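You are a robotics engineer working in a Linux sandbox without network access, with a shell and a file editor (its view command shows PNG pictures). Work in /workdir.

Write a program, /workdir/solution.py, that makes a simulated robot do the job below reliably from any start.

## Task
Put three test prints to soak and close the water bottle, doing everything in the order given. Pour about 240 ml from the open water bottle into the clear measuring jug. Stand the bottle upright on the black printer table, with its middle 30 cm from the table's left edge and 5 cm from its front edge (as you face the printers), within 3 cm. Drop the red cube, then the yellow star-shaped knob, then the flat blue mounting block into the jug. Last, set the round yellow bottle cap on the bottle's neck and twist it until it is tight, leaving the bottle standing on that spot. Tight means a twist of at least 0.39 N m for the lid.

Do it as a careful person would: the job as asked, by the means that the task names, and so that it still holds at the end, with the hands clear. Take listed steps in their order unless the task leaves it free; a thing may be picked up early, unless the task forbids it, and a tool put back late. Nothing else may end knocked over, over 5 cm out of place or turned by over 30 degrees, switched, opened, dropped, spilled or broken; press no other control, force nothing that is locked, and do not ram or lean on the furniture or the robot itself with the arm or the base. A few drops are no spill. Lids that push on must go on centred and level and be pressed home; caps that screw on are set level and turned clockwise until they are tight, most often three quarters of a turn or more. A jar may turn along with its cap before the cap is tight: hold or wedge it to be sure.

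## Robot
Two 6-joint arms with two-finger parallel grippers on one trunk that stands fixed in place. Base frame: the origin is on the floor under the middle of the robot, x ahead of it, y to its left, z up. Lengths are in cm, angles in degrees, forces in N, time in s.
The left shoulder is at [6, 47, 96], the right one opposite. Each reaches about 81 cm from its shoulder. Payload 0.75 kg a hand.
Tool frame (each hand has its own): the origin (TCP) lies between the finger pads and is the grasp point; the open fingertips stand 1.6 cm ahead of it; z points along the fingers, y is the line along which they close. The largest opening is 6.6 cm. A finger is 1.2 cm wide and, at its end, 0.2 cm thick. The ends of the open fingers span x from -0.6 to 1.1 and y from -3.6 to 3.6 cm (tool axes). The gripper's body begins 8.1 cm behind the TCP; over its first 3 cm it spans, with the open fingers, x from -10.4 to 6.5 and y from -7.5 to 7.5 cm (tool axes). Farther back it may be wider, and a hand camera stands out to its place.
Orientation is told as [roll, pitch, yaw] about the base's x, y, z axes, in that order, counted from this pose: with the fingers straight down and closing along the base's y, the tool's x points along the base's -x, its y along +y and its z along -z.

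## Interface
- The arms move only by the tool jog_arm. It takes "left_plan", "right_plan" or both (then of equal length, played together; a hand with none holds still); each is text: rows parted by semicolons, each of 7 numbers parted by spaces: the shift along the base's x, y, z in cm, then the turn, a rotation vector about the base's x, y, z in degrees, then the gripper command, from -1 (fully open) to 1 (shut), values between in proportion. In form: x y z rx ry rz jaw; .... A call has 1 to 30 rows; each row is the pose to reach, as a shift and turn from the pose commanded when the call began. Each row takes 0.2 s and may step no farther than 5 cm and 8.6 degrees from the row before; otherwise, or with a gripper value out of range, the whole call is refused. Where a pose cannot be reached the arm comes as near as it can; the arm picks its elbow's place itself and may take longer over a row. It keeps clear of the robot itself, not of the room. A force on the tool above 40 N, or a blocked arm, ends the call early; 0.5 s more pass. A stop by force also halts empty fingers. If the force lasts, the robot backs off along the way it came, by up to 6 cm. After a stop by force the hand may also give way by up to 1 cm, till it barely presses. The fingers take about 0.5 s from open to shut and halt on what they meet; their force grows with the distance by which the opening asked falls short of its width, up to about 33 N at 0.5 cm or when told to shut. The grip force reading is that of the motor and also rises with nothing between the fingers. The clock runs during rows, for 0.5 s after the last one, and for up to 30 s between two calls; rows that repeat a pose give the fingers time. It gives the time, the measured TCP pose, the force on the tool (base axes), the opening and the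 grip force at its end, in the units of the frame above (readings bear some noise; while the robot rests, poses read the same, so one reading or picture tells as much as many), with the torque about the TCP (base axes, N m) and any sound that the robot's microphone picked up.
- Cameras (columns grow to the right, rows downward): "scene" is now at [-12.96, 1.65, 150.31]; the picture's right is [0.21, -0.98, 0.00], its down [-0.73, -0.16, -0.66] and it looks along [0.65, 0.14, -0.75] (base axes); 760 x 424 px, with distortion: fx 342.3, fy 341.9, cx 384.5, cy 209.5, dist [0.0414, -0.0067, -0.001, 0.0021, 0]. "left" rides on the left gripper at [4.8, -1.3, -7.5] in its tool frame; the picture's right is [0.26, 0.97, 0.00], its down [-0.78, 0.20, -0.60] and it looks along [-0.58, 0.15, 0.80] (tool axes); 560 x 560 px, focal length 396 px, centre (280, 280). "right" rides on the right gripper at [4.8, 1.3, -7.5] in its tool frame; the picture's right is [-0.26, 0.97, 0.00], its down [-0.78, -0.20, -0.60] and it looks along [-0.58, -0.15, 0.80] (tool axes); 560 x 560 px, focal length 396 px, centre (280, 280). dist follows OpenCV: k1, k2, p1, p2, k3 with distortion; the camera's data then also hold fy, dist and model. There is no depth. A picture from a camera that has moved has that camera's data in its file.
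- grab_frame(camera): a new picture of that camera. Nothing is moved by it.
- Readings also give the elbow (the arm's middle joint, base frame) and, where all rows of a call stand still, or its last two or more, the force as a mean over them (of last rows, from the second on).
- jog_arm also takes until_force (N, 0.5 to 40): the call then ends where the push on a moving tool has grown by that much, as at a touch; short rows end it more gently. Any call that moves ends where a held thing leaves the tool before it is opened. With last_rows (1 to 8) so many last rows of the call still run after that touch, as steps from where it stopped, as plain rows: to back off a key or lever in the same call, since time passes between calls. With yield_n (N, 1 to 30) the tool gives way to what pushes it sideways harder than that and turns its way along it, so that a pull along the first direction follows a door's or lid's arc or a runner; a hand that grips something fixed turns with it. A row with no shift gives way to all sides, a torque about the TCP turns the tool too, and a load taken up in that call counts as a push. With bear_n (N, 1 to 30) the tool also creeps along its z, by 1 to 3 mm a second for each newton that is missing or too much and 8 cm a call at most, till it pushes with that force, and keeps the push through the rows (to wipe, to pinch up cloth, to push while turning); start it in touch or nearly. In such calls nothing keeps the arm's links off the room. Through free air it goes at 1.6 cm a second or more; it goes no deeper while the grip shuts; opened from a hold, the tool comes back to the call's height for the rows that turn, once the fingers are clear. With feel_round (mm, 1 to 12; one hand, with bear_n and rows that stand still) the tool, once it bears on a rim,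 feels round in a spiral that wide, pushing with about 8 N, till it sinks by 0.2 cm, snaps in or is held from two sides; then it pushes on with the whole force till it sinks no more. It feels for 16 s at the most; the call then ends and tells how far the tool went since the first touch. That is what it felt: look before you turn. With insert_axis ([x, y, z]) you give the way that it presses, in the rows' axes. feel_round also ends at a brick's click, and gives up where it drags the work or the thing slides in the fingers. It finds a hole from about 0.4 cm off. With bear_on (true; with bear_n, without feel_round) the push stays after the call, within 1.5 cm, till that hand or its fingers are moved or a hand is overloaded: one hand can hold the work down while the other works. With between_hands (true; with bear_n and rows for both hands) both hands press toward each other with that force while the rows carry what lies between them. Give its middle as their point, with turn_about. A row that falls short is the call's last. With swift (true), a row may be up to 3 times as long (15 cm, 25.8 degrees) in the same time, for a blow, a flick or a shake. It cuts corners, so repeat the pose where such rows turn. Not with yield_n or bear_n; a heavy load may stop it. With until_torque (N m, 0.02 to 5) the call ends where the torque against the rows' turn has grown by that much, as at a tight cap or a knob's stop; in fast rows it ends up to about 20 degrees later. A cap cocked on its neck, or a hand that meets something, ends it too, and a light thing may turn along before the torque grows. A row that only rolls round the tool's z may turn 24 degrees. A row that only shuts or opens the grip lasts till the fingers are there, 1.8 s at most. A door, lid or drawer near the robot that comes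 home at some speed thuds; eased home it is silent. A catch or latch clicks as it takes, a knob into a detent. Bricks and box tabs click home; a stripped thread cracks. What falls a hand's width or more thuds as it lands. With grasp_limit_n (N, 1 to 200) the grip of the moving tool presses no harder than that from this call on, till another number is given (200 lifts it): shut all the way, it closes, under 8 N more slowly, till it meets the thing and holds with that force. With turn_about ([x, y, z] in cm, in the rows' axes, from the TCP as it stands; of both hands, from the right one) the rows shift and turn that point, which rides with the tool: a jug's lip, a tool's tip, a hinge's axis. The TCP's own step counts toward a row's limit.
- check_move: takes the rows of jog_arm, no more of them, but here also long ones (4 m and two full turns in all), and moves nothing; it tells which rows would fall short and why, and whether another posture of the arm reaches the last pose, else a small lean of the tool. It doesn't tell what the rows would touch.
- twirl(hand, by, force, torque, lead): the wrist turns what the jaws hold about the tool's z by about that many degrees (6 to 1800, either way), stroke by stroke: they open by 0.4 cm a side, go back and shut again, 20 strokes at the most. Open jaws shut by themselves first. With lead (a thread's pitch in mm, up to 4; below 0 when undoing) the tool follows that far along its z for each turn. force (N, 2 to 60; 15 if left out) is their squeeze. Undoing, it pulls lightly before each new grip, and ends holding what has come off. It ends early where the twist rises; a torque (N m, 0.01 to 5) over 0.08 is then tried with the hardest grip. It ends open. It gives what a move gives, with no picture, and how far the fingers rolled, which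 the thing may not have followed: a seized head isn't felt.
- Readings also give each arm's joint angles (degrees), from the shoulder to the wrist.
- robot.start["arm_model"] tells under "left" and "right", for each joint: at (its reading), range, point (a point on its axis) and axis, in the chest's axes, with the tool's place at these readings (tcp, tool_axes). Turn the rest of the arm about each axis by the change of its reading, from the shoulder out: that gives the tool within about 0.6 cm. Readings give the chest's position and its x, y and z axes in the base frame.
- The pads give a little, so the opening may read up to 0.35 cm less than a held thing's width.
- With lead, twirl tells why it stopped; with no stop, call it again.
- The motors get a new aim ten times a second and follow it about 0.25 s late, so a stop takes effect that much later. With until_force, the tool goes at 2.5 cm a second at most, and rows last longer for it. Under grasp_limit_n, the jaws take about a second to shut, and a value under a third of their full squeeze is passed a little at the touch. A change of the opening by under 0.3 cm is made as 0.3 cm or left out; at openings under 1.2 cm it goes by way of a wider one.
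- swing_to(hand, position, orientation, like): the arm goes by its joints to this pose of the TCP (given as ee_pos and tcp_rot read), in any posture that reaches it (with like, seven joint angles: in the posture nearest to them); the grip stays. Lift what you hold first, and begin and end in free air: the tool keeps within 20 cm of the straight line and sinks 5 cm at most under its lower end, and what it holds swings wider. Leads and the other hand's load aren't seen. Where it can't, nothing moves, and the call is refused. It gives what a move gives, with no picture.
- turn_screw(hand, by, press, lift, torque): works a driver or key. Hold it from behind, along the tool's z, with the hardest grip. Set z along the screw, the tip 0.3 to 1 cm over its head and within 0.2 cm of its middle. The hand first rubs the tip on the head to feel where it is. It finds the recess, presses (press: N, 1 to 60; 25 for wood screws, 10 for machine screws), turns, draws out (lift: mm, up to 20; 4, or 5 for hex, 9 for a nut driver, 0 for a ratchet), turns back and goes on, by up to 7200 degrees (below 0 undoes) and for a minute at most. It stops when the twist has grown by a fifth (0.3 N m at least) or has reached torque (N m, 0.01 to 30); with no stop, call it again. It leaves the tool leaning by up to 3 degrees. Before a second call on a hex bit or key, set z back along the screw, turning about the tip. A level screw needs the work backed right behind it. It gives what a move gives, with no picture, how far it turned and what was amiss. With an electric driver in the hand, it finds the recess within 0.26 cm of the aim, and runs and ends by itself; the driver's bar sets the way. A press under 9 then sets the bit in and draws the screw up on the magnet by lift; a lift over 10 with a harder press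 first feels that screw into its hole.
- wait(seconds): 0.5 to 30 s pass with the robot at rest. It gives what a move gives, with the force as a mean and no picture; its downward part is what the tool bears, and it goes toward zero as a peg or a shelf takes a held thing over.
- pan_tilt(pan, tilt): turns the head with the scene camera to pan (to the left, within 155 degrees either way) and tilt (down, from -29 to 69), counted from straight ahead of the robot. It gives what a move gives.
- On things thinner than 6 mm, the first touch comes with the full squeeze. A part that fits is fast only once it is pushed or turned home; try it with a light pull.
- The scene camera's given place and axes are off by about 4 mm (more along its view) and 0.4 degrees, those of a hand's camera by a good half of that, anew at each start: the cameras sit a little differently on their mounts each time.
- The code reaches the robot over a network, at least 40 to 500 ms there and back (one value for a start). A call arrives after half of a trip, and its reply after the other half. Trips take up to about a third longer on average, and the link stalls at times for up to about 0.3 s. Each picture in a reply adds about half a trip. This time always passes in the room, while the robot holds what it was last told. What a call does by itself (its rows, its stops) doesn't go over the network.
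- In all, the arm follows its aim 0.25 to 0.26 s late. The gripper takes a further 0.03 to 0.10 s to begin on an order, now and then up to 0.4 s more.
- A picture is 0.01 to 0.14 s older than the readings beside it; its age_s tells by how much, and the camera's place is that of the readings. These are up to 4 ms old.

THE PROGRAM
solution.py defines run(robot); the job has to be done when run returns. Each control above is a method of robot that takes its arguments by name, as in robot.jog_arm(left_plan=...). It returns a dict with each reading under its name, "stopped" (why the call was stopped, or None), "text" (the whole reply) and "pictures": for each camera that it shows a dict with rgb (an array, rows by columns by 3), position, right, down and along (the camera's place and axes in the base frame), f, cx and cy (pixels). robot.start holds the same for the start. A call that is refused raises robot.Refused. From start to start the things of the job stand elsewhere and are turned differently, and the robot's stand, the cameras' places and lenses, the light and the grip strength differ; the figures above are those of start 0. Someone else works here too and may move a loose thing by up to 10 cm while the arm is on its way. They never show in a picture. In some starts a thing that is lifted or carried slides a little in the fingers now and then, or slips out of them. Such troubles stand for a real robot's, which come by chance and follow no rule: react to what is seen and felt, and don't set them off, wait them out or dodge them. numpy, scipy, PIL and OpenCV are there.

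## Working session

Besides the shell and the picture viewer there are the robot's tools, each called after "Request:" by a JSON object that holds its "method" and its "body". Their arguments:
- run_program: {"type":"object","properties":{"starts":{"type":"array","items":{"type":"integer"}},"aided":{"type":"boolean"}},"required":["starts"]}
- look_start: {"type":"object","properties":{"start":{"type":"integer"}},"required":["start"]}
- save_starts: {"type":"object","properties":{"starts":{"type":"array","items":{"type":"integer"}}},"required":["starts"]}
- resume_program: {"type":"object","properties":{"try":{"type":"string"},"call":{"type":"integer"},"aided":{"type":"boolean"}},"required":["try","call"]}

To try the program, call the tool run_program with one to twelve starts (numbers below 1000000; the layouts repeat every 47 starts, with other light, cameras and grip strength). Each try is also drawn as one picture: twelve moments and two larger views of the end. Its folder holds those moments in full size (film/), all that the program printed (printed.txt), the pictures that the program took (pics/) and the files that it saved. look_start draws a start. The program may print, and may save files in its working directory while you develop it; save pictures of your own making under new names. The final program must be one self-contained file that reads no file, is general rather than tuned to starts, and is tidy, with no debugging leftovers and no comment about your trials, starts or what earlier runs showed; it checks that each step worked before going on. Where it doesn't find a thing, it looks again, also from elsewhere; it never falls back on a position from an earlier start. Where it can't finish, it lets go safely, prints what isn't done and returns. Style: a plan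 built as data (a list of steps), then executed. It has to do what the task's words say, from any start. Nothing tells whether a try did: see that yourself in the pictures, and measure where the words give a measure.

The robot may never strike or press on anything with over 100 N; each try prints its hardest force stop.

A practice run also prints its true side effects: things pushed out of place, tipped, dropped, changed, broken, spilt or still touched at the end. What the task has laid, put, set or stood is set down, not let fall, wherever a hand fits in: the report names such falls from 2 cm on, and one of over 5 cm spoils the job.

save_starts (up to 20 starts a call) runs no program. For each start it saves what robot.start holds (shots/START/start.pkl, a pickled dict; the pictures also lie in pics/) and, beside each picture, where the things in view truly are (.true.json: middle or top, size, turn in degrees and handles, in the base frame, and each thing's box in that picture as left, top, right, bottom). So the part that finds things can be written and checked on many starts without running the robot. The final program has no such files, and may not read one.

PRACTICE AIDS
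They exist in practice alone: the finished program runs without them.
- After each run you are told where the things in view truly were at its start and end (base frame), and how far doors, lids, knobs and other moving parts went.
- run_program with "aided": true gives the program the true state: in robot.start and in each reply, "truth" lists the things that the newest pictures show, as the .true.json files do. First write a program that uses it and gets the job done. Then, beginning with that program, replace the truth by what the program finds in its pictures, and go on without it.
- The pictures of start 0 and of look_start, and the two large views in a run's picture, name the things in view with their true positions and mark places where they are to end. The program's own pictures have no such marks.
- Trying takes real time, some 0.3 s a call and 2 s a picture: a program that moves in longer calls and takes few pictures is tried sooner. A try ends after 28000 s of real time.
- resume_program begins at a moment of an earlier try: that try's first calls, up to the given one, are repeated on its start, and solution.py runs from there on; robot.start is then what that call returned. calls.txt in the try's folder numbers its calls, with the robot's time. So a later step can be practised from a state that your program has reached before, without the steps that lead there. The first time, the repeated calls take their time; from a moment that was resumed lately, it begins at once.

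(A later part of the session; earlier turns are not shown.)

```bash
cd /workdir; cat src/a_geom.py src/b_view.py src/c_arm.py
```

```text
import copy
from collections import namedtuple
from contextlib import suppress
from itertools import product

import cv2
import numpy as np
from scipy import ndimage, sparse
from scipy.optimize import brentq, least_squares
from scipy.sparse.csgraph import connected_components
from scipy.spatial.transform import Rotation

WATER = 240            # ml
BOTTLE_SPOT = 5, 30    # cm from the table's front edge and from its left edge
TIGHT = 0.39           # N m

HANDS = ("left", "right")
UP = np.array([0.0, 0.0, 1.0])
TOOL_DOWN = np.diag([-1.0, 1.0, -1.0])


def log(*words):
    pass


class Trouble(Exception):
    """A step could not be done."""


# ---------------------------------------------------------------- geometry (cm, degrees)

def turn(vector):
    return Rotation.from_rotvec(np.asarray(vector, float), degrees=True).as_matrix()


def turn_vector(matrix):
    return Rotation.from_matrix(matrix).as_rotvec(degrees=True)


def about(axis, angle):
    """Rotation matrices about the x (0), y (1) or z (2) axis, for one angle or many."""
    angle = np.radians(np.asarray(angle, float))
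    i, j = (axis + 1) % 3, (axis + 2) % 3
    matrix = np.zeros(angle.shape + (3, 3))
    matrix[..., axis, axis] = 1
    matrix[..., i, i] = matrix[..., j, j] = np.cos(angle)
    matrix[..., j, i] = np.sin(angle)
    matrix[..., i, j] = -np.sin(angle)
    return matrix


def tool_axes(heading, dip, roll=0.0):
    """Tool axes for fingers that point along a compass heading, dip degrees below level."""
    return about(2, heading) @ about(1, np.asarray(dip, float) - 90) @ TOOL_DOWN @ about(2, roll)


def level(heading):
    return about(2, heading)[..., 0]


def heading_of(vector):
    return np.degrees(np.arctan2(vector[..., 1], vector[..., 0]))


def norm(vector):
    return np.linalg.norm(vector, axis=-1)


def unit(vector):
    return vector / norm(vector)[..., None]


def wrap(angle, period=360.0):
    return (angle + period / 2) % period - period / 2


class Kinematics:
    """One arm: shoulder yaw and pitch, elbow, and a roll-pitch-roll wrist."""

    JOINTS = [0, 1, 3, 4, 5, 6]

    def __init__(self, start, hand):
        model = start["arm_model"][hand]
        points = np.array(model["point"])[self.JOINTS]
        upper = points[2] - points[1]
        self.side = np.sign(model["axis"][0][2])
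        self.shoulder = points[1] + np.round(start["chest position"], 1)
        self.upper, self.fore = norm(upper), norm(points[4] - points[2])
        self.hand = norm(np.array(model["tcp"]) - points[4])
        outward = upper @ level(self.side * model["at"][0])
        self.bend = np.degrees(np.arctan2(outward, upper[2])) - model["at"][1]
        self.limits = np.array(model["range"])[self.JOINTS]
        self.base = np.eye(3)

    def displaced(self, shift, lean):
        """The same arm with its base shifted, and leaning about x and y."""
        chain = copy.copy(self)
        chain.shoulder, chain.base = self.shoulder + shift, turn([*lean, 0])
        return chain

    def links(self, joints):
        """Elbow, wrist, forearm axes, TCP and tool axes."""
        q = np.moveaxis(np.asarray(joints, float), -1, 0)
        yaw = self.base @ about(2, self.side * q[0])
        elbow = self.shoulder + self.upper * (yaw @ about(1, q[1] + self.bend))[..., 2]
        forearm = yaw @ about(1, q[1] + q[2] - 90)
        wrist = elbow + self.fore * forearm[..., 0]
        axes = forearm @ about(0, self.side * q[3]) @ about(1, q[4]) @ about(0, self.side * q[5]) @ about(1, 90)
        return elbow, wrist, forearm, wrist + self.hand * axes[..., 2], axes

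    def forward(self, joints):
        return self.links(joints)[3:]

    def inverse(self, tcp, axes, bent):
        """Joint angles with the wrist bent down (1) or up (-1); NaN where out of reach."""
        reach = (tcp - self.hand * axes[..., 2] - self.shoulder) @ self.base
        span = norm(reach)
        with np.errstate(invalid="ignore"):
            lift = np.degrees(np.arccos((self.upper ** 2 + span ** 2 - self.fore ** 2) / (2 * self.upper * span)))
            drop = np.degrees(np.arccos((self.fore ** 2 + span ** 2 - self.upper ** 2) / (2 * self.fore * span)))
        rise, yaw = np.degrees(np.arcsin(reach[..., 2] / span)), heading_of(reach)
        pitch = 90 - rise - lift - self.bend
        forearm = self.base @ about(2, yaw) @ about(1, drop - rise)
        m = np.swapaxes(forearm, -1, -2) @ axes @ about(1, -90)
        wrist = np.degrees([np.arctan2(bent * m[..., 1, 0], -bent * m[..., 2, 0]),
                            bent * np.arccos(np.clip(m[..., 0, 0], -1, 1)),
                            np.arctan2(bent * m[..., 0, 1], bent * m[..., 0, 2])])
        return np.stack([self.side * yaw, pitch, drop - rise + 90 - pitch,
                         self.side * wrist[0], wrist[1], self.side * wrist[2]], -1)

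    def refine(self, tcp, axes, joints):
        """The joint angles near the given ones that put the tool at this pose."""
        def error(q):
            place, turned = self.forward(q)
            return np.r_[place - tcp, 0.1 * turn_vector(turned @ axes.T), 0.003 * (q - joints)]
        return least_squares(error, joints, method="lm").x
# ---------------------------------------------------------------- pictures and self-calibration

class View:
    """A picture with the place and axes of its camera."""

    def __init__(self, name, picture, joints=None, opening=0.0):
        self.name, self.rgb, self.joints, self.opening = name, picture["rgb"], joints, opening
        self.place = np.array(picture["position"], float)
        self.axes = Rotation.from_matrix(np.array([picture[k] for k in ("right", "down", "along")]).T).as_matrix()
        self.told = self.place, self.axes
        self.focal = np.array([picture["f"], picture.get("fy", picture["f"])])
        self.centre = np.array([picture["cx"], picture["cy"]]) - 0.5
        self.distortion = np.array(picture.get("dist", np.zeros(5)), float)
        self.grey = cv2.cvtColor(self.rgb, cv2.COLOR_RGB2GRAY)
        self.clear = np.full(self.grey.shape, 255, np.uint8)
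        self.features, self.maps = None, {}

    def project(self, points):
        local = (np.asarray(points, float) - self.place) @ self.axes
        depth = np.maximum(local[..., 2], 0.1)
        x, y = local[..., 0] / depth, local[..., 1] / depth
        if self.distortion.any():
            k1, k2, p1, p2, k3 = self.distortion
            r2 = np.minimum(x * x + y * y, 4.0)
            gain = 1 + r2 * (k1 + r2 * (k2 + r2 * k3))
            x, y = (x * gain + 2 * p1 * x * y + p2 * (r2 + 2 * x * x),
                    y * gain + 2 * p2 * x * y + p1 * (r2 + 2 * y * y))
        return np.stack([x, y], -1) * self.focal + self.centre

    def flat(self, pixels):
        """Pixels as undistorted coordinates at unit depth."""
        scaled = (np.asarray(pixels, float) - self.centre) / self.focal
        return cv2.undistortPoints(scaled.reshape(-1, 1, 2), np.eye(3), self.distortion).reshape(scaled.shape)

    def rays(self, pixels):
        flat = self.flat(pixels)
        return unit(np.concatenate([flat, np.ones_like(flat[..., :1])], -1) @ self.axes.T)

    def at_height(self, pixels, height):
        rays = self.rays(pixels)
        return self.place + rays * ((height - self.place[2]) / np.minimum(rays[..., 2], -1e-3))[..., None]

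    def sample(self, image, pixels):
        """Interpolated values of an image at these pixels; 0 outside it."""
        flat = np.clip(np.asarray(pixels, np.float32).reshape(-1, 2), -10, 5000)
        grid = np.concatenate([flat, np.zeros((-len(flat) % 512, 2), np.float32)]).reshape(-1, 512, 2)
        values = cv2.remap(image, grid, None, cv2.INTER_LINEAR).reshape((-1,) + image.shape[2:])
        return values[:len(flat)].reshape(np.shape(pixels)[:-1] + image.shape[2:])

    def sees(self, pixels):
        return self.sample(self.clear, pixels) == 255

    def cover(self, points, margin=4):
        """Marks the outline of these points as hidden."""
        ahead = points[(points - self.place) @ self.axes[:, 2] > 0.1]
        if len(ahead) > 2:
            hull = cv2.convexHull(np.clip(self.project(ahead), -3e4, 3e4).astype(np.int32))
            cv2.fillConvexPoly(self.clear, hull, 0)
            cv2.polylines(self.clear, [hull], True, 0, 2 * margin)

    def cover_balls(self, centres, radii):
        depths = (centres - self.place) @ self.axes[:, 2]
        for pixel, size in zip(self.project(centres[depths > radii]), (radii / depths)[depths > radii]):
            cv2.circle(self.clear, np.clip(pixel, -3e4, 3e4).astype(int).tolist(), int(1.15 * size * self.focal[0]), 0, -1)

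    def keypoints(self):
        """SIFT points found in the picture as redrawn from straight above, where level surfaces look alike."""
        if self.features is None:
            def ground(cells):
                return np.concatenate([cells * 0.1 + [20, -45], np.full(cells.shape[:-1] + (1,), 80.0)], -1)

            pixels = self.project(ground(np.stack(np.meshgrid(np.arange(620), np.arange(760)), -1)))
            above = self.sample(cv2.GaussianBlur(self.grey, (0, 0), 0.6), pixels)
            usable = cv2.erode(self.sees(pixels).astype(np.uint8), np.ones((9, 9)))
            sift = cv2.SIFT_create(2500, contrastThreshold=0.01, enable_precise_upscale=True)
            spots = {(p.pt, p.size, p.octave) for p in sift.detect(above, usable)}
            points, marks = sift.compute(above, [cv2.KeyPoint(*pt, size, 0, 0, octave) for pt, size, octave in sorted(spots)])
            self.features = np.zeros((0, 2)), np.zeros((0, 128), np.float32)
            if len(points) > 8:
                self.features = (self.flat(self.project(ground(np.array([p.pt for p in points])))),
                                 np.sqrt(marks / np.maximum(marks.sum(1, keepdims=True), 1)))
        return self.features


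def matches(first, second):
    """Index pairs of the keypoints that two views share."""
    (flat_a, marks_a), (flat_b, marks_b) = first.keypoints(), second.keypoints()
    if min(len(flat_a), len(flat_b)) < 20:
        return []
    likeness = marks_a @ marks_b.T
    a, b = np.arange(len(flat_a)), likeness.argmax(1)
    best, mutual = likeness[a, b], likeness.argmax(0)[b] == a
    likeness[a, b] = 0
    keep = mutual & (1 - best < 0.7 * (1 - likeness.max(1)))
    a, b = a[keep], b[keep]
    if len(a) < 20:
        return []
    _, agree = cv2.findEssentialMat(flat_a[a], flat_b[b], np.eye(3), cv2.USAC_MAGSAC, 0.999, 1.2 / first.focal[0])
    if agree is None or np.count_nonzero(agree) < 20:
        return []
    return list(zip(a[agree[:, 0] > 0], b[agree[:, 0] > 0]))


def sightings(views):
    """For each sighting of a point seen in several views: view number, point number, coordinates."""
    first = np.cumsum([0] + [len(view.keypoints()[0]) for view in views])
    links = np.array([(first[i] + a, first[j] + b) for i in range(len(views)) for j in range(i)
                      for a, b in matches(views[i], views[j])]).reshape(-1, 2)
    graph = sparse.coo_matrix((np.ones(len(links)), links.T), shape=(first[-1], first[-1]))
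    point = connected_components(graph, directed=False)[1]
    view = np.repeat(np.arange(len(views)), np.diff(first))
    count = np.bincount(point)
    distinct = np.bincount(np.unique(point * len(views) + view) // len(views))
    keep = ((count > 1) & (count == distinct))[point]
    flat = np.concatenate([v.keypoints()[0] for v in views])
    return view[keep], np.unique(point[keep], return_inverse=True)[1], flat[keep]


def summed(index, values, count):
    total = np.zeros((count,) + values.shape[1:])
    np.add.at(total, index, values)
    return total


def block_matrix(rows, columns, blocks, shape):
    i, j = np.indices(blocks.shape[1:])
    i, j = rows[:, None, None] * blocks.shape[1] + i, columns[:, None, None] * blocks.shape[2] + j
    return sparse.csr_matrix((blocks.ravel(), (i.ravel(), j.ravel())), shape=shape)


def table_points(points):
    """Which of the points lie on the table top: the most crowded level plane near the front."""
    near = (points[:, 0] > 20) & (points[:, 0] < 48) & (np.abs(points[:, 1]) < 35) & (np.abs(points[:, 2] - 72) < 10)
    if near.sum() < 30:
        raise Trouble("the table top is not seen")
    heights = points[near, 2]
    top = heights[np.argmax((np.abs(heights - heights[:, None]) < 0.3).sum(1))]
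    basis, plane = np.c_[points[:, :2], np.ones(len(points))], np.array([0, 0, top])
    for band in (0.6, 0.3, 0.2, 0.15):
        on = np.abs(basis @ plane - points[:, 2]) < band
        plane = np.linalg.lstsq(basis[on & near], points[on & near, 2], rcond=None)[0]
    return on & (points[:, 0] > 20) & (points[:, 0] < 70)


def adjust_bundle(views, model_pose, spread):
    """Fits the errors of joints and camera mounts, and the views' poses, to the points they share.

    The table top is taken to be level. Returns the errors, the table's points, and how many
    sightings fit in each view."""
    cam, pt, flat = sightings(views)
    if len(pt) < 200:
        raise Trouble("the pictures share too few points")
    cams, pts, errors = len(views), pt.max() + 1, np.zeros(len(spread))
    slack = np.tile(np.repeat([0.03, np.radians(0.04)], 3), cams)
    for view in views:
        view.place, view.axes = model_pose(view, errors)

    def off_model(trial):
        poses = [model_pose(view, trial) for view in views]
        return np.concatenate([np.r_[view.place - place, np.radians(turn_vector(view.axes @ axes.T))]
                               for view, (place, axes) in zip(views, poses)]) / slack

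    on_table = np.zeros(pts, bool)
    for noise in (40, 30, 20, 12, 8, 5, 3, 2, 1.5, 1, 0.8, 0.7, 0.6, 0.6, 0.6, 0.6):
        place, axes = np.array([v.place for v in views])[cam], np.array([v.axes for v in views])[cam]
        if noise > 1:
            ray = unit(np.einsum("nij,nj->ni", axes, np.c_[flat, np.ones(len(flat))]))
            across = np.eye(3) * 1.0001 - ray[:, :, None] * ray[:, None]
            target = across @ (place + 50 * ray)[..., None]
            points = np.linalg.solve(summed(pt, across, pts), summed(pt, target, pts))[..., 0]
        if noise == 0.7:
            on_table = table_points(points) & (np.bincount(pt) > 2)
        sight = points[pt] - place
        local = np.einsum("nji,nj->ni", axes, sight)
        depth = np.maximum(local[:, 2:], 3)
        miss = 400 * (local[:, :2] / depth - flat)
        weight = ((local[:, 2] > 3) / (noise ** 2 + (miss ** 2).sum(1)))[:, None, None]
        by_point = (400 / depth)[..., None] * (axes[:, :, :2] - axes[:, :, 2:] * (local[:, :2] / depth)[:, None]).mT
        by_camera = np.concatenate([-by_point, np.cross(by_point, sight[:, None])], 2)
        level_weight = on_table / 0.06 ** 2
        lift = points[:, 2] - points[:, 2] @ on_table / max(on_table.sum(), 1)
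        point_normal = summed(pt, weight * by_point.mT @ by_point, pts) + 1e-3 * np.eye(3)
        point_normal[:, 2, 2] += level_weight
        point_pull = summed(pt, weight * by_point.mT @ miss[..., None], pts).ravel() + np.outer(level_weight * lift, UP).ravel()
        inverse = block_matrix(np.arange(pts), np.arange(pts), np.linalg.inv(point_normal), (3 * pts, 3 * pts))

        # The unknowns besides the points: the views' poses, the table's height, the errors.
        shared = sparse.vstack([block_matrix(cam, pt, weight * by_camera.mT @ by_point, (6 * cams, 3 * pts)),
                                sparse.csr_matrix(-np.outer(level_weight, UP).reshape(1, -1))])
        own = sparse.block_diag([block_matrix(cam, cam, weight * by_camera.mT @ by_camera, (6 * cams, 6 * cams)),
                                 [[level_weight.sum() + 1e-6]]])
        own_pull = np.r_[summed(cam, weight * by_camera.mT @ miss[..., None], cams).ravel(), -level_weight @ lift]
        off, split = off_model(errors), 6 * cams + 1
        by_error = np.array([off_model(errors + 0.01 * e) - off for e in np.eye(len(errors))]).T / 0.01
        tie = np.c_[np.diag(1 / slack), np.zeros(6 * cams), by_error]
        normal, pull = tie.T @ tie, tie.T @ off
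        normal[:split, :split] += (own - shared @ inverse @ shared.T).toarray()
        normal[split:, split:] += np.diag(spread ** -2.0)
        pull += np.r_[own_pull - shared @ (inverse @ point_pull), errors / spread ** 2]
        step = -np.linalg.solve(normal, pull)
        errors = errors + step[split:]
        points = points - (inverse @ (point_pull + shared.T @ step[:split])).reshape(-1, 3)
        for view, change in zip(views, step[:6 * cams].reshape(-1, 6)):
            view.place, view.axes = view.place + change[:3], turn(np.degrees(change[3:])) @ view.axes
    return errors, points[on_table], np.bincount(cam, norm(miss) < 1.2, cams)
# ---------------------------------------------------------------- the arms

MAX_OPENING = 6.6
STRAIGHT_WRIST = 14.0
STRAIGHT_ELBOW, FOLDED_ELBOW = 20.0, 155.0
FRICTION_BAND = np.array([0.25, 1.8, 0.65, 0.5, 0.6, 0.4])
# How far off an arm may be: six joints, the camera's place and axes, the base's place and lean.
ERROR_SPREAD = np.array([1.0, 0.7, 0.7, 3.0, 3.0, 3.0] + [0.2] * 3 + [0.2] * 3 + [0.6, 0.3, 0.1, 0.25, 0.25])
SCENE_SPREAD = np.array([0.5] * 3 + [0.4] * 3)


def finger_outline(side, opening):
    """Corners of one finger in the tool frame."""
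    return np.array([[x, side * (opening / 2 + y), z] for z, xs, ys in (
        (1.6, (-0.6, 0.6), (0, 0.3)), (-4.0, (-1.6, 2.0), (0, 3.0)), (-6.0, (-2.0, 2.4), (0, 4.0)))
        for x in xs for y in ys])


class Arm:
    """One arm with its hand camera. Joint angles and poses are the true ones unless called read."""

    def __init__(self, robot, name):
        self.robot, self.name = robot, name
        self.chain = self.nominal = Kinematics(robot.start, name)
        self.errors = np.zeros(len(ERROR_SPREAD))
        self.mount, self.window, self.held = None, None, None
        self.jaw, self.sense = -1.0, np.zeros(6)
        self.note(robot.start)
        self.command = self.read.copy()

    def note(self, reply):
        """Takes over the readings of a reply."""
        name = self.name
        axes = Rotation.from_euler("xyz", reply[name + "_tcp_rot"], degrees=True).as_matrix() @ TOOL_DOWN
        rough = np.array(reply[name + "_joint angles"])[Kinematics.JOINTS]
        self.read = self.nominal.refine(np.array(reply[name + "_ee_pos"]), axes, rough)
        self.opening, self.time = reply[name + "_width"], reply["time_s"]
        self.force, self.torque = np.array(reply[name + "_contact_force"]), np.array(reply[name + "_wrist_torque"])
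        return reply

    @property
    def joints(self):
        return self.read + self.errors[:6]

    @property
    def pose(self):
        return self.chain.forward(self.joints)

    @property
    def load(self):
        """Balls (x, y, z, radius) in the tool frame that enclose what the hand holds."""
        return self.held.balls() if self.held else np.zeros((0, 4))

    def learn_mount(self, start):
        model, view = start["arm_model"][self.name], View(self.name, start["pictures"][self.name])
        axes = Rotation.from_matrix(np.array(model["tool_axes"]).T).as_matrix()
        self.mount = axes.T @ (view.place - start[self.name + "_ee_pos"]), axes.T @ view.axes
        self.window = view
        view.place, view.axes = self.mount
        for side in (-1, 1):
            view.cover(finger_outline(side, MAX_OPENING), 12)

    def camera_pose(self, read, errors):
        tcp, axes = self.nominal.displaced(errors[12:15], errors[15:]).forward(read + errors[:6])
        return tcp + axes @ (self.mount[0] + errors[6:9]), axes @ turn(errors[9:12]) @ self.mount[1]

    def correct(self, errors):
        self.errors, self.chain = errors, self.nominal.displaced(errors[12:15], errors[15:])

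    def view_of(self, picture):
        view = View(self.name, picture, opening=self.opening)
        axes = view.axes @ self.mount[1].T
        tcp = view.place - axes @ self.mount[0]
        view.joints = self.nominal.refine(tcp, axes, self.read)
        for side in (-1, 1):
            view.cover(tcp + finger_outline(side, self.opening) @ axes.T, 12)
        view.place, view.axes = self.camera_pose(view.joints, self.errors)
        return view

    def look(self):
        return self.view_of(self.robot.grab_frame(camera=self.name)["pictures"][self.name])

    def look_at_fingers(self):
        """A view whose camera is placed in the tool frame."""
        view = self.look()
        view.place, view.axes = self.mount[0] + self.errors[6:9], turn(self.errors[9:12]) @ self.mount[1]
        return view

    def rest(self, seconds=0.5):
        return self.note(self.robot.wait(seconds=seconds))

    def jog(self, commands, **options):
        """Plays these commanded joint angles as rows. Returns whether a touch that was asked for ended the move."""
        commands = np.vstack([self.command, commands])
        parts = np.ceil(self.row_cost(commands, 4.6, 8.2) + 1e-9).astype(int)
        commands = np.vstack([np.linspace(a, b, n + 1)[1:] for a, b, n in zip(commands, commands[1:], parts)])
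        while len(commands):
            tcp, axes = self.nominal.forward(self.command)
            count = min(30, np.searchsorted(np.cumsum(self.row_cost(np.vstack([self.command, commands]), 99, 170)), 1))
            places, turns = self.nominal.forward(commands[:count])
            rows = np.c_[places - tcp, turn_vector(turns @ axes.T), np.full(count, self.jaw)]
            plan = ";".join(" ".join(f"{value:.3f}" for value in row) for row in rows)
            reply = self.note(self.robot.jog_arm(**{self.name + "_plan": plan}, **options))
            self.command, commands = commands[count - 1], commands[count:]
            if self.was_stopped(reply, "until_force" in options or "until_torque" in options):
                return True
        return False

    def was_stopped(self, reply, feeling=False):
        if not reply["stopped"] and np.abs(self.command - self.read).max() < 10:
            return False
        self.command, self.sense = self.read.copy(), np.zeros(6)
        if not (feeling and reply["stopped"]):
            raise Trouble(f"the {self.name} arm stopped: {reply['stopped'] or 'it fell short'}")
        return True

    def row_cost(self, path, speed, spin):
        """How many rows each step of a path takes at speed cm and spin degrees a row."""
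        tcp, axes = self.chain.forward(path)
        return np.maximum(norm(np.diff(tcp, axis=0)) / speed, norm(turn_vector(axes[1:] @ axes[:-1].mT)) / spin)

    def swing(self, joints):
        """Goes to a posture by the joints, which also takes the wrist through its straight position."""
        command = self.compensated([joints])[0]
        tcp, axes = self.nominal.forward(command)
        angles = Rotation.from_matrix(axes @ TOOL_DOWN.T).as_euler("xyz", degrees=True)
        reply = self.note(self.robot.swing_to(hand=self.name, position=tcp.tolist(), orientation=angles.tolist(),
                                              like=np.insert(command, 2, 0).tolist()))
        self.command = command
        self.was_stopped(reply)

    def compensated(self, path, share=1.0):
        """Commands that make the joints follow a path in spite of their sag and a share of their friction."""
        lead, at, commands = np.clip(self.command - self.read, -5, 5), self.joints, []
        for joints in path:
            moves = np.abs(joints - at) > 0.1
            sense = np.where(moves, np.sign(joints - at), self.sense)
            lead = lead + share * (sense - self.sense) * FRICTION_BAND / 2
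            self.sense, at = sense, np.where(moves, joints, at)
            commands.append(joints - self.errors[:6] + lead)
        return np.clip(commands, *self.chain.limits.T)

    def paced(self, path, speed, spin):
        """The path at one posture a row, easing in and out, at most speed cm and spin degrees a row."""
        path = np.vstack([self.joints, path])
        cost = np.maximum(self.row_cost(path, speed, spin), np.abs(np.diff(path, axis=0)).max(1) / 9)
        along = np.r_[0, np.cumsum(cost + 1e-6)]
        count = int(np.ceil(along[-1] + min(along[-1], 2)))
        pace = np.minimum(1, (np.minimum(np.arange(count), np.arange(count)[::-1]) + 1) / 3)
        return np.array([np.interp(np.cumsum(pace) / pace.sum() * along[-1], along, q) for q in path.T]).T

    def follow(self, path, speed=3.0, spin=6.0, **options):
        """Moves through a dense list of postures, at one speed or one for each."""
        speed = np.broadcast_to(speed, len(path))
        straight = np.flatnonzero(np.abs(np.array(path)[:-1, 4]) < STRAIGHT_WRIST)
        if not len(straight):
            return self.jog(self.compensated(self.paced(path, speed, spin)), **options)
        first = straight[0]
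        last = first + np.count_nonzero(straight - np.arange(len(straight)) == first)
        if first:
            self.follow(path[:first], speed[:first], spin)
        self.swing(path[last])
        return last + 1 < len(path) and self.follow(path[last + 1:], speed[last + 1:], spin, **options)

    def settle(self, joints, within=0.15, tries=6):
        """Nudges the arm until the TCP is this near to where the posture puts it; its height counts half."""
        tcp, axes = self.chain.forward(joints)
        for _ in range(tries):
            place, turned = self.pose
            if norm((place - tcp) * [1, 1, 0.5]) < within and norm(turn_vector(turned @ axes.T)) < 8 * within:
                break
            self.jog(np.repeat(self.compensated([joints], np.array([0.5, 1, 0.5, 0.4, 0.4, 0.4])), 3, 0))

    def bear(self, rows, **options):
        """Stands still and lets the robot feel its way along the fingers. Returns why it ended."""
        reply = self.note(self.robot.jog_arm(**{self.name + "_plan": ";".join([f"0 0 0 0 0 0 {self.jaw:.3f}"] * rows)}, **options))
        self.command, self.sense = self.read.copy(), np.zeros(6)
        return reply["stopped"]

    def grip(self, opening, force=None):
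        self.jaw = 1 - 2 * opening / MAX_OPENING
        return self.jog([self.command] * 4, **({"grasp_limit_n": force} if force else {}))

    def twirl(self, angle, **options):
        """Turns what the fingers hold, stroke by stroke. Returns how far they rolled, and why they stopped."""
        reply = self.note(self.robot.twirl(hand=self.name, by=angle, **options))
        self.command, self.sense, self.jaw = self.read.copy(), np.zeros(6), 1 - 2 * self.opening / MAX_OPENING
        return reply["fingers rolled"], reply["stopped"] or ""

    def line(self, tcp, axes, start=None):
        """Postures along the straight way to a pose; None where the joints cannot go that way."""
        start = self.joints if start is None else start
        place, turned = self.chain.forward(start)
        spin = turn_vector(axes @ turned.T)
        share = np.linspace(0, 1, int(max(norm(tcp - place) / 0.7, norm(spin) / 2)) + 2)[1:, None]
        return self.track(place + share * (tcp - place), turn(share * spin) @ turned, start)

    def track(self, places, turns, start):
        """Postures for a dense list of poses that begins near a posture; None if there are none."""
        path = self.chain.inverse(places, turns, np.sign(start[4]))
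        steps = np.abs(np.diff(np.vstack([start, path]), axis=0))
        return path if self.workable(path).all() and steps.max() < 15 else None

    def allowed(self, joints, margin=5.0):
        low, high = self.chain.limits.T
        return ((joints > low + margin) & (joints < high - margin)).all(-1)

    def workable(self, joints, margin=5.0):
        return (self.allowed(joints, margin) & (np.abs(joints[..., 4]) > STRAIGHT_WRIST + margin / 2)
                & (joints[..., 2] > STRAIGHT_ELBOW + margin) & (joints[..., 2] < FOLDED_ELBOW - margin))

    @property
    def bent(self):
        return np.sign(self.joints[4])

    def reach(self, tcp, axes, speed=2.0, spin=5.0, within=None, **options):
        """Moves the tool along a straight line. Returns whether a touch that was asked for ended the move."""
        path = self.line(tcp, axes)
        if path is None:
            raise Trouble(f"the {self.name} arm cannot go straight to {np.round(tcp)}")
        stopped = self.follow(path, speed, spin, **options)
        if within and not stopped:
            self.rest()
            self.settle(path[-1], within)
        return stopped

    def roll(self, angle, spin):
        """Turns the last joint alone, by spin degrees a row."""
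        step = np.array([0, 0, 0, 0, 0, self.chain.side * angle])
        self.sense[5] = np.sign(step[5])
        return self.jog(self.command + np.linspace(0, 1, int(abs(angle) / spin) + 2)[1:, None] * step)


def between(first, last, step):
    """Postures evenly spaced between two, the last one included."""
    return np.linspace(first, last, int(np.abs(last - first).max() / step) + 2)[1:]


def calibrate(arms, views):
    """Finds the errors of the arms and cameras. Returns points of the table top."""
    size = len(ERROR_SPREAD)
    share = {"left": slice(0, size), "right": slice(size, 2 * size), "scene": slice(2 * size, None)}

    def model_pose(view, errors):
        own = errors[share[view.name]]
        if view.name == "scene":
            place, axes = view.told
            return place + axes @ own[:3], axes @ turn(own[3:])
        return arms[view.name].camera_pose(view.joints, own)

    errors, points, support = adjust_bundle(views, model_pose, np.r_[ERROR_SPREAD, ERROR_SPREAD, SCENE_SPREAD])
    for name in HANDS:
        arms[name].correct(errors[share[name]])
    log("support", support.astype(int), errors[:6], errors[size:size + 6])
    return points
```

```bash
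cd /workdir; cat src/d_room.py src/e_find.py src/f_gauge.py
```

```text
# ---------------------------------------------------------------- keeping clear

# Balls (x, y, z, radius) in the tool frame that enclose the shut fingers, and the rest of the hand.
FINGER_BALLS = np.array([(x, side * y, z, r) for side in (-1, 1) for x, y, z, r in (
    (-0.35, 0.15, 1.3, 0.3), (0.35, 0.15, 1.3, 0.3), (-0.4, 0.35, 0.3, 0.45), (0.4, 0.35, 0.3, 0.45),
    (-0.5, 0.7, -1.0, 0.7), (0.6, 0.7, -1.0, 0.7), (-0.6, 1.1, -2.6, 1.1), (0.8, 1.1, -2.6, 1.1),
    (-0.6, 1.6, -4.6, 1.6), (1.0, 1.6, -4.6, 1.6), (0.0, 2.0, -6.8, 2.3))])
HAND_BALLS = np.array([(x, y, -9.6, 1.9) for x in (-1.6, 1.6) for y in (-5.8, -3, 0, 3, 5.8)]
                      + [(4.8, -1.3, -8.5, 2.0), (4.8, 1.3, -8.5, 2.0), (-8.2, 0, -11.5, 3.3), (-4, 0, -13, 2.5),
                         (0, 0, -13.5, 3.8), (0, 0, -17, 3.5), (0, 0, -20, 3.5)])


def arm_balls(arm, joints, opening):
    """Centres and radii of balls that enclose the load, fingers, hand and forearm, for one posture or many."""
    elbow, wrist, _, tcp, axes = arm.chain.links(joints)
    balls = np.vstack([arm.load, FINGER_BALLS, HAND_BALLS])
    spread = np.r_[np.zeros(len(arm.load)), np.sign(FINGER_BALLS[:, 1]) / 2, np.zeros(len(HAND_BALLS))]
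    local = balls[:, :3] + np.multiply.outer(opening, np.outer(spread, [0, 1, 0]))
    share = np.linspace(0, 1, 6)[:-1, None]
    centres = [tcp[..., None, :] + local @ axes.mT, elbow[..., None, :] + share * (wrist - elbow)[..., None, :]]
    return np.concatenate(centres, -2), np.r_[balls[:, 3], np.full(len(share), 4.0)]


class Box:
    def __init__(self, low, high, origin=np.zeros(3), heading=0.0):
        low, high = np.array(low, float), np.array(high, float)
        self.axes, self.half = about(2, heading), (high - low) / 2
        self.middle = origin + self.axes @ (high + low) / 2

    def distance(self, points):
        beyond = np.abs((points - self.middle) @ self.axes) - self.half
        return norm(np.maximum(beyond, 0)) + np.minimum(beyond.max(-1), 0)


class Round:
    """An upright body of revolution; its profile lists (height, radius) from the foot up."""

    def __init__(self, foot, profile, hollow=False):
        self.foot, self.profile, self.hollow = foot, np.array(profile, float), hollow

    def distance(self, points):
        height = points[..., 2] - self.foot[2]
        aside = norm(points[..., :2] - self.foot[:2]) - np.interp(height, *self.profile.T)
        aside, above = np.abs(aside) if self.hollow else aside, height - self.profile[-1, 0]
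        return np.where(above > 0, np.hypot(above, np.maximum(aside, 0)), np.maximum(aside, above))


class Balls:
    def __init__(self, centres, radii):
        self.centres, self.radii = centres, radii

    def distance(self, points):
        squares = (points ** 2).sum(-1)[..., None] + (self.centres ** 2).sum(-1) - 2 * points @ self.centres.T
        return (np.sqrt(np.maximum(squares, 0)) - self.radii).min(-1)


def clearance(arm, joints, obstacles, opening, handled=()):
    """Least distance from the arm to the obstacles. The fingers and their load may touch what is handled."""
    centres, radii = arm_balls(arm, joints, opening)
    bodies_from = [(body, 0) for body in obstacles] + [(body, len(arm.load) + len(FINGER_BALLS)) for body in handled]
    return np.min([(body.distance(centres[..., first:, :]) - radii[first:]).min(-1) for body, first in bodies_from], 0)


def free_way(arm, goal, obstacles, margin=2.0):
    """Postures from the present one to the goal that keep clear of the obstacles; two random trees find detours."""
    ends, chance = np.array([arm.joints, goal]), np.random.default_rng(int(arm.time))
    room_at_ends = clearance(arm, ends, obstacles, arm.opening) - 0.2

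    def clear(first, last):
        path = between(first, last, 1.0)
        needed = np.minimum(margin, (room_at_ends + 0.04 * np.abs(path[:, None] - ends).max(-1)).min(1))
        needed[np.abs(path[:, 4]) < STRAIGHT_WRIST] = 2.5 * margin
        elbow = np.clip(path[:, 2], min(STRAIGHT_ELBOW + 5, *ends[:, 2] - 1), max(FOLDED_ELBOW, *ends[:, 2] + 1))
        return (elbow == path[:, 2]).all() and all(
            (clearance(arm, path[::step], obstacles, arm.opening) > needed[::step]).all() for step in (8, 1))

    def nearest(tree, joints):
        return tree[norm((np.array([branch[-1] for branch in tree]) - joints) * [3, 3, 2, 1, 1, 0.5]).argmin()]

    stops, trees = list(ends) if clear(*ends) else None, ([[ends[0]]], [[ends[1]]])
    for count in range(0 if stops else 4000):
        grown, other = trees[count % 2], trees[1 - count % 2]
        aim = ends[0] + chance.uniform() * (ends[1] - ends[0]) + chance.normal(size=6) * min(15 + count / 20, 50)
        branch = nearest(grown, aim - [0, 10, 10, 0, 0, 0])
        step = np.clip(aim - [0, 10, 10, 0, 0, 0], *(arm.chain.limits + [6, -6]).T) - branch[-1]
        stop = branch[-1] + step * min(1, chance.uniform(5, 40) / np.abs(step).max())
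        if clear(branch[-1], stop):
            grown.append(branch + [stop])
            if clear(stop, nearest(other, stop)[-1]):
                stops = (grown[-1] + nearest(other, stop)[::-1])[::1 - 2 * (count % 2)]
                break
    if not stops:
        raise Trouble(f"no free way for the {arm.name} arm")
    path, at = [], 0
    while at < len(stops) - 1:
        last = next(i for i in range(len(stops) - 1, at, -1) if i == at + 1 or clear(stops[at], stops[i]))
        path, at = path + list(between(stops[at], stops[last], 2.0)), last


BOTTLE_PROFILE = [(0, 3.2), (13.5, 3.2), (19, 1.4), (19.4, 1.65), (21.3, 1.65)]
JUG_HEIGHT = 14.5


def bodies(name, foot, heading):
    """The obstacles that a thing makes."""
    if name in ("bottle", "spot"):
        return [Round(foot, BOTTLE_PROFILE)]
    if name == "jug":
        return [Round(foot, [(0, 4.95), (JUG_HEIGHT + 0.1, 5.95)], hollow=True),
                Box((5.5, -0.9, 3), (10.3, 0.9, 13.6), foot, heading), Box((-7.2, -1.5, 11.5), (-5.6, 1.5, 14.6), foot, heading)]
    if name == "cube":
        return [Box((-1.5, -1.5, 0), (1.5, 1.5, 3), foot, heading)]
    if name == "mount":
        return [Box((-2.5, -2, 0), (2.5, 2, 1.2), foot, heading), Round(foot, [(0, 0.9), (2.7, 0.9)])]
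    if name == "knob":
        return [Round(foot, [(0, 2.4), (1.3, 2.4), (1.4, 0.9), (2.6, 0.9)])]
    return [Round(foot, [(0, 1.6), (1.3, 1.6)])]


class Room:
    """The furniture around the table's front left corner, and where each thing was last seen."""

    FURNITURE = [((21.3, -33.5, 0), (70, -6, 9.6)), ((20, -21.5, 0), (22, -12.5, 7)),  # small printer: bed, belt housing
                 ((18, -20.2, 0), (22, -15.5, 6.8)),                                  # its belt knob and cable
                 ((24, -48, 0), (70, -33, 8)), ((36, -200, 0), (70, 2, 70)),          # its display; both gantries
                 ((0, -200, 0), (70, -57.5, 9.6)), ((27, -70, 0), (70, -52, 40)),     # large printer: bed, upright
                 ((14, 14, -76), (80, 90, 2)), ((22, 22, 0), (80, 90, 30)),           # cart with the spool dryer
                 ((1.4, -41.2, 0), (8.8, -36.4, 2)), ((5.3, -51.3, 0), (13.3, -41.3, 2.7))]  # other prints
    PLATFORM = Box((-60, -100, 0), (17.5, 100, 83.5))

    def __init__(self, corner, heading):
        self.corner, self.heading, self.things = corner, heading, {}
        self.table = Box((0, -200, -76), (100, 0, 0), corner, heading)
        self.furniture = [self.PLATFORM] + [Box(*box, corner, heading) for box in self.FURNITURE]

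    def spot(self, from_front, from_left):
        return self.corner + np.multiply.outer(from_front, level(self.heading)) + np.multiply.outer(from_left, level(self.heading - 90))

    def bodies(self, names):
        return [body for name in names for body in ([self.table] if name == "table" else bodies(name, *self.things[name]))]

    def obstacles(self, *without):
        return self.furniture + self.bodies(name for name in ["table", *self.things] if name not in without)
# ---------------------------------------------------------------- finding things

def ramp(values, zero, one):
    return np.clip((values - zero) / (one - zero), 0, 1)


def evidence(view, kind):
    """How much each pixel looks like this kind of surface, from 0 to 1."""
    if kind not in view.maps:
        red, green, blue = np.moveaxis(np.log(cv2.GaussianBlur(view.rgb.astype(np.float32), (0, 0), 0.7) + 6), -1, 0)
        if kind == "red":
            found = ramp(red - green, 0.25, 0.55) * ramp(green - blue, 0.5, 0.3)
        elif kind == "blue":
            found = ramp(blue - red, 0.0, 0.5)
        elif kind == "yellow":
            found = ramp(green - blue, 0.28, 0.65) * ramp(red - green, -0.14, -0.04) * ramp(red - green, 0.6, 0.4)
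        elif kind == "pale yellow":
            found = np.maximum(evidence(view, "yellow"), 0.9 * ramp(np.exp(np.minimum(red, green)), 150, 240))
        elif kind == "label":
            found = np.maximum(ramp(green, 4.8, 5.3), ramp(green - np.maximum(red, blue), 0.15, 0.4) * ramp(green, 4.0, 4.5))
        else:
            disc = cv2.getStructuringElement(cv2.MORPH_ELLIPSE, (9, 9))
            found = ramp(cv2.morphologyEx(green, cv2.MORPH_TOPHAT, disc), 0, 0.25)
        view.maps[kind] = found.astype(np.float32)
    return view.maps[kind]


def rectangle(length, width):
    def radius(angle):
        return 0.5 / np.maximum(np.abs(np.cos(np.radians(angle))) / length, np.abs(np.sin(np.radians(angle))) / width)
    return radius


def lobed(middle, lobe, count):
    return lambda angle: middle + lobe * np.cos(np.radians(count * angle))


def circle(radius):
    return lambda angle: np.full(np.shape(angle), radius)


def spouted(radius, spout):
    return lambda angle: radius + spout / (1 + (wrap(angle - 180) / 19) ** 2) ** 1.5


class Prism:
    """An upright part of a thing between two heights, with one kind of surface."""

    def __init__(self, kind, radius, low, high):
        self.kind, self.radius, self.low, self.high = kind, radius, low, high

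    def probes(self, view, foot, heading, step):
        """Pairs of points just inside and just outside the edge that this view would see."""
        angle = np.arange(0, 360, 7.5)
        inward = np.array([1, 0, -1])[:, None, None] * UP - level(angle + heading)
        edge = (foot + self.radius(angle)[:, None] * level(angle + heading)
                + np.linspace(self.low, self.high, 3)[:, None, None] * UP)
        if self.kind == "line":
            return np.vstack([edge[1], edge[1]]), np.vstack([edge[1] + 0.6 * inward[1], edge[1] - 0.6 * inward[1]])
        inward[..., 2] *= min(1, (self.high - self.low) / (2 * step))
        inner, outer = (edge + step * inward).reshape(-1, 3), (edge - step * inward).reshape(-1, 3)
        sight = (outer - view.place)[:, None]
        nearest = ((foot - view.place)[:2] @ sight[..., :2].mT) / norm(sight[..., :2]) ** 2
        ray = view.place - foot + sight * (nearest + np.linspace(-3, 3, 41) / norm(sight[..., :2]))[..., None]
        rise = (foot[2] + np.linspace(self.low, self.high, 9) - view.place[2]) / (sight[..., 2] + 1e-9)
        ray = np.concatenate([ray, view.place - foot + sight * rise[..., None]], 1)
        hit = (np.abs(ray[..., 2] - (self.low + self.high) / 2) < (self.high - self.low) / 2 + 1e-6) & (
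            norm(ray[..., :2]) < self.radius(heading_of(ray) - heading))
        return inner[~hit.any(1)], outer[~hit.any(1)]

    def contrast(self, view, foot, heading, step, shifts):
        """For each shift of the thing: the contrast across its edge, and how much of the edge is seen."""
        inner, outer = (view.project(points + shifts[:, None]) for points in self.probes(view, foot, heading, step))
        if not inner.size:
            return np.zeros((2, len(shifts)))
        seen, image = view.sees(inner) & view.sees(outer), evidence(view, self.kind)
        return np.array([((view.sample(image, inner) - view.sample(image, outer)) * seen).mean(1), seen.mean(1)])

    def shows_in(self, view, foot):
        rim = foot + self.high * UP + self.radius(0.0) * level(np.arange(0, 360, 30))
        return view.sees(view.project(rim)).any()

    def guesses(self, views, region, height, count):
        """The likeliest places in a region (lowest and highest x, y), by a rough look."""
        cells = np.stack(np.meshgrid(*(np.arange(a, b, 0.25) for a, b in zip(*region)), [height], indexing="ij"), -1)[:, :, 0]
        radii = self.radius(np.arange(360.0))
        away = norm(np.indices((65, 65)).T - 32) * 0.25
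        inside, around = away < radii.min(), np.abs(away - radii.max() - 0.8) < 0.3
        if self.kind == "line":
            inside, around = np.abs(away - radii.min()) < 0.2, np.abs(np.abs(away - radii.min()) - 0.8) < 0.2
        total, seen = 0, 0.2 * len(views)
        for view in views:
            pixels = view.project(cells + UP * (self.low + self.high) / 2)
            visible = view.sees(pixels)
            total, seen = total + view.sample(evidence(view, self.kind), pixels) * visible, seen + visible
        kernel = inside / inside.sum() - around / around.sum()
        score = cv2.filter2D(total / seen, -1, kernel, borderType=cv2.BORDER_CONSTANT)
        peaks = score == ndimage.maximum_filter(score, 9)
        return cells[peaks][np.argsort(-score[peaks])[:count]]


Found = namedtuple("Found", "foot heading quality")


class Outline:
    """The parts by which a thing is known, and the turn after which it looks the same (0: round)."""

    def __init__(self, parts, symmetry=0):
        self.parts, self.symmetry = parts, symmetry

    def fit(self, views, foot, steps=(0.3, 0.15, 0.07)):
        """The place and heading near a guess that fit the pictures best, and how well (0 to 1)."""
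        pairs = [(part, view) for part in self.parts for view in views if part.shows_in(view, foot)]
        headings = np.arange(0, max(self.symmetry, 1), 15.0)
        heading, quality = 0.0, 0.0
        for step in steps if pairs else ():
            shifts = step * np.stack(np.meshgrid(np.arange(-3, 4), np.arange(-3, 4), [0]), -1).reshape(-1, 3)
            total, seen = np.sum([[part.contrast(view, foot, h, step, shifts) for h in headings]
                                  for part, view in pairs], 0).swapaxes(0, 1)
            score = total / np.maximum(seen, len(self.parts) * (0.5 + 0.2 * len(views)))
            weight = np.maximum(score - score.max() + 0.03 * abs(score.max()) + 1e-9, 0)
            best = headings[score.max(1).argmax()]
            heading = best + weight.sum(1) @ wrap(headings - best, self.symmetry or 360) / weight.sum()
            foot, quality = foot + weight.sum(0) @ shifts / weight.sum(), max(quality, score.max())
            headings = heading + (np.arange(-2, 3) * 15 * step if self.symmetry else np.zeros(1))
        return Found(foot, heading, quality)

    def search(self, views, region, height):
        rough = [self.fit(views, foot, (0.3,)) for foot in self.parts[0].guesses(views, region, height, 4)]
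        return self.fit(views, max(rough, key=lambda found: found.quality).foot)


OUTLINES = {
    "bottle": Outline([Prism("yellow", circle(1.6), 19.55, 19.9), Prism("label", circle(3.25), 5.5, 11.05)]),
    "jug": Outline([Prism("line", spouted(5.85, 1.18), 14.47, 14.47)], 360),
    "cube": Outline([Prism("red", rectangle(3, 3), 0, 3)], 90),
    "knob": Outline([Prism("pale yellow", lobed(2.18, 0.27, 6), 0.1, 1.2)], 60),
    "mount": Outline([Prism("blue", rectangle(5, 4.05), 0.05, 1.2)], 180),
    "cap": Outline([Prism("pale yellow", circle(1.63), 0, 1.15)]),
}

RECOGNISED = {"bottle": 0.2, "jug": 0.2, "cube": 0.35, "knob": 0.35, "mount": 0.35, "cap": 0.35}


def tableness(views, points):
    """High where points lie on the bare table top, which is light and looks alike from all sides."""
    shades = []
    for view in views:
        pixels = view.project(points)
        shades.append(np.ma.array(np.log(view.sample(view.rgb, pixels)[..., 0] + 6.0), mask=~view.sees(pixels)))
    shades = np.ma.stack(shades)
    return np.ma.median(shades, 0) - shades.std(0)


def find_corner(views, height):
    """The table's front left corner and its heading."""
    def edge(origin, inward, offsets, span):
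        points = origin + offsets[:, None, None] * level(inward) + span[:, None] * level(inward + 90)
        fading = np.exp(-np.arange(20) / 5)
        profile = np.ma.median(tableness(views, points), 1)
        steps = np.convolve(profile.filled(profile.max()), np.r_[fading[::-1], -fading] / fading.sum(), "valid")
        return steps.max(), origin + offsets[steps.argmax() + 20] * level(inward), inward

    fronts = [edge(np.array([0, -9, height]), heading, np.arange(17, 46, 0.1), np.arange(-19, 19, 0.5))
              for heading in range(-6, 7, 2)]
    front, middle, heading = max(fronts, key=lambda found: found[0] - 0.02 * abs(found[2]))
    side, corner, _ = edge(middle, heading - 90, np.arange(-46, -12, 0.1), np.arange(1, 22, 0.25))
    if min(front, side) < 0.15:
        raise Trouble("the table's edges are not seen")
    return corner, float(heading)
# ---------------------------------------------------------------- measuring

# What the bottle can hold (ml) at a tilt (degrees).
TILTS = np.arange(70, 104, 2)
KEPT = np.array([474, 463, 448, 428, 401, 364, 321, 275, 228, 182, 136, 94, 57, 28, 13, 5, 0])


def jug_bore(height):
    return 4.74 + 0.07 * height


def water_in_jug(empty, view, foot):
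    """Millilitres in the jug: the picture differs from the empty one up to the far edge of the water."""
    heights = np.arange(-0.6, 6, 0.025)
    wall = level(heading_of(foot - view.place) + np.arange(-60, 61, 1.5))
    wall = foot + jug_bore(heights)[:, None, None] * wall + heights[:, None, None] * UP
    before, after = (v.sample(np.log(cv2.GaussianBlur(v.rgb.astype(np.float32), (0, 0), 0.8) + 10), v.project(wall))
                     for v in (empty, view))
    after -= np.median((after - before)[heights > 4.5], (0, 1))
    change = np.maximum(after - ndimage.maximum_filter(before, (9, 3, 1)), ndimage.minimum_filter(before, (9, 3, 1)) - after)
    change = ramp(change.max(-1), 0.02, 0.08)[:, view.sees(view.project(wall)).all(0)]
    fading = np.exp(-np.arange(30) / 20)
    steps = np.convolve(change.mean(1), np.r_[-fading[::-1], fading] / fading.sum(), "valid")
    if not steps.max() > 0.2:
        return 0.0
    depth = max(heights[steps.argmax() + 30] - 0.4, 0)
    return np.pi * jug_bore(0.35 + depth / 2) ** 2 * depth


class Held:
    """A thing between the fingers, with its foot and its upright axis in the tool frame."""

    RADII = {"cube": 2.4, "knob": 2.6, "mount": 3.2, "cap": 1.7}

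    def __init__(self, name, arm, foot):
        tcp, self.axes = arm.pose
        self.name, self.foot, self.upward = name, self.axes.T @ (foot - tcp) * [1, 0, 1], self.axes.T @ UP

    def balls(self):
        return np.array([[*(self.foot + 1.2 * self.upward), self.RADII[self.name]]])


class HeldBottle(Held):
    """Follows the bottle's place in the fingers by the print on its label."""

    def __init__(self, arm, foot):
        super().__init__("bottle", arm, foot)
        self.first, self.picture = (self.foot, self.upward), arm.look_at_fingers()

    @property
    def mouth(self):
        return self.foot + BOTTLE_PROFILE[-1][0] * self.upward

    def balls(self):
        heights = np.array([1.6, 4, 6.5, 9, 11.5, 13.5, 15.5, 17.5, 19.3, 20.4])
        return np.c_[self.foot + heights[:, None] * self.upward, np.interp(heights, *np.array(BOTTLE_PROFILE).T) + 0.1]

    def tilt(self, axes):
        return np.degrees(np.arccos((axes @ self.upward)[2]))

    def upright(self, heading):
        """Tool axes with which the bottle stands upright."""
        ahead = unit(UP - self.upward[2] * self.upward)
        return about(2, heading) @ np.array([ahead, np.cross(self.upward, ahead), self.upward])

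    def update(self, view):
        """Returns whether the label was recognised."""
        sift = cv2.SIFT_create(1500, contrastThreshold=0.02)
        (old, old_marks), (new, new_marks) = (sift.detectAndCompute(v.grey, None) for v in (self.picture, view))
        if min(len(old), len(new)) < 10:
            return False
        pairs = [a for a, b in cv2.BFMatcher().knnMatch(old_marks, new_marks, 2) if a.distance < 0.8 * b.distance]
        pixels = np.array([old[a.queryIdx].pt + new[a.trainIdx].pt for a in pairs]).reshape(-1, 4)
        if len(pixels) < 10:
            return False
        foot, upward = self.first
        rays, start = self.picture.rays(pixels[:, :2]), self.picture.place - foot
        across, offset = np.cross(rays, upward), np.cross(start, upward)
        nearest = -(across @ offset) / norm(across) ** 2
        inside = 3.2 ** 2 - norm(offset + nearest[:, None] * across) ** 2
        points = start + rays * (nearest - np.sqrt(np.maximum(inside, 0)) / norm(across))[:, None]
        on_label = (inside > 1) & (np.abs(points @ upward - 8.3) < 2.7)
        points, seen = points[on_label] + foot, pixels[on_label, 2:]

        def miss(change):
            return view.project(points @ turn(change[3:]).T + change[:3]) - seen

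        change = np.zeros(6)
        for scale in (30, 10, 3, 1.5):
            change = least_squares(lambda c: np.r_[miss(c).ravel(), c / [0.5, 0.1, 0.5, 5, 5, 2]], change,
                                   loss="cauchy", f_scale=scale).x
        if np.count_nonzero(norm(miss(change)) < 3) < 8:
            return False
        self.foot, self.upward = turn(change[3:]) @ foot + change[:3], turn(change[3:]) @ upward
        log("slid", change, np.count_nonzero(norm(miss(change)) < 3), len(points))
        return True
```

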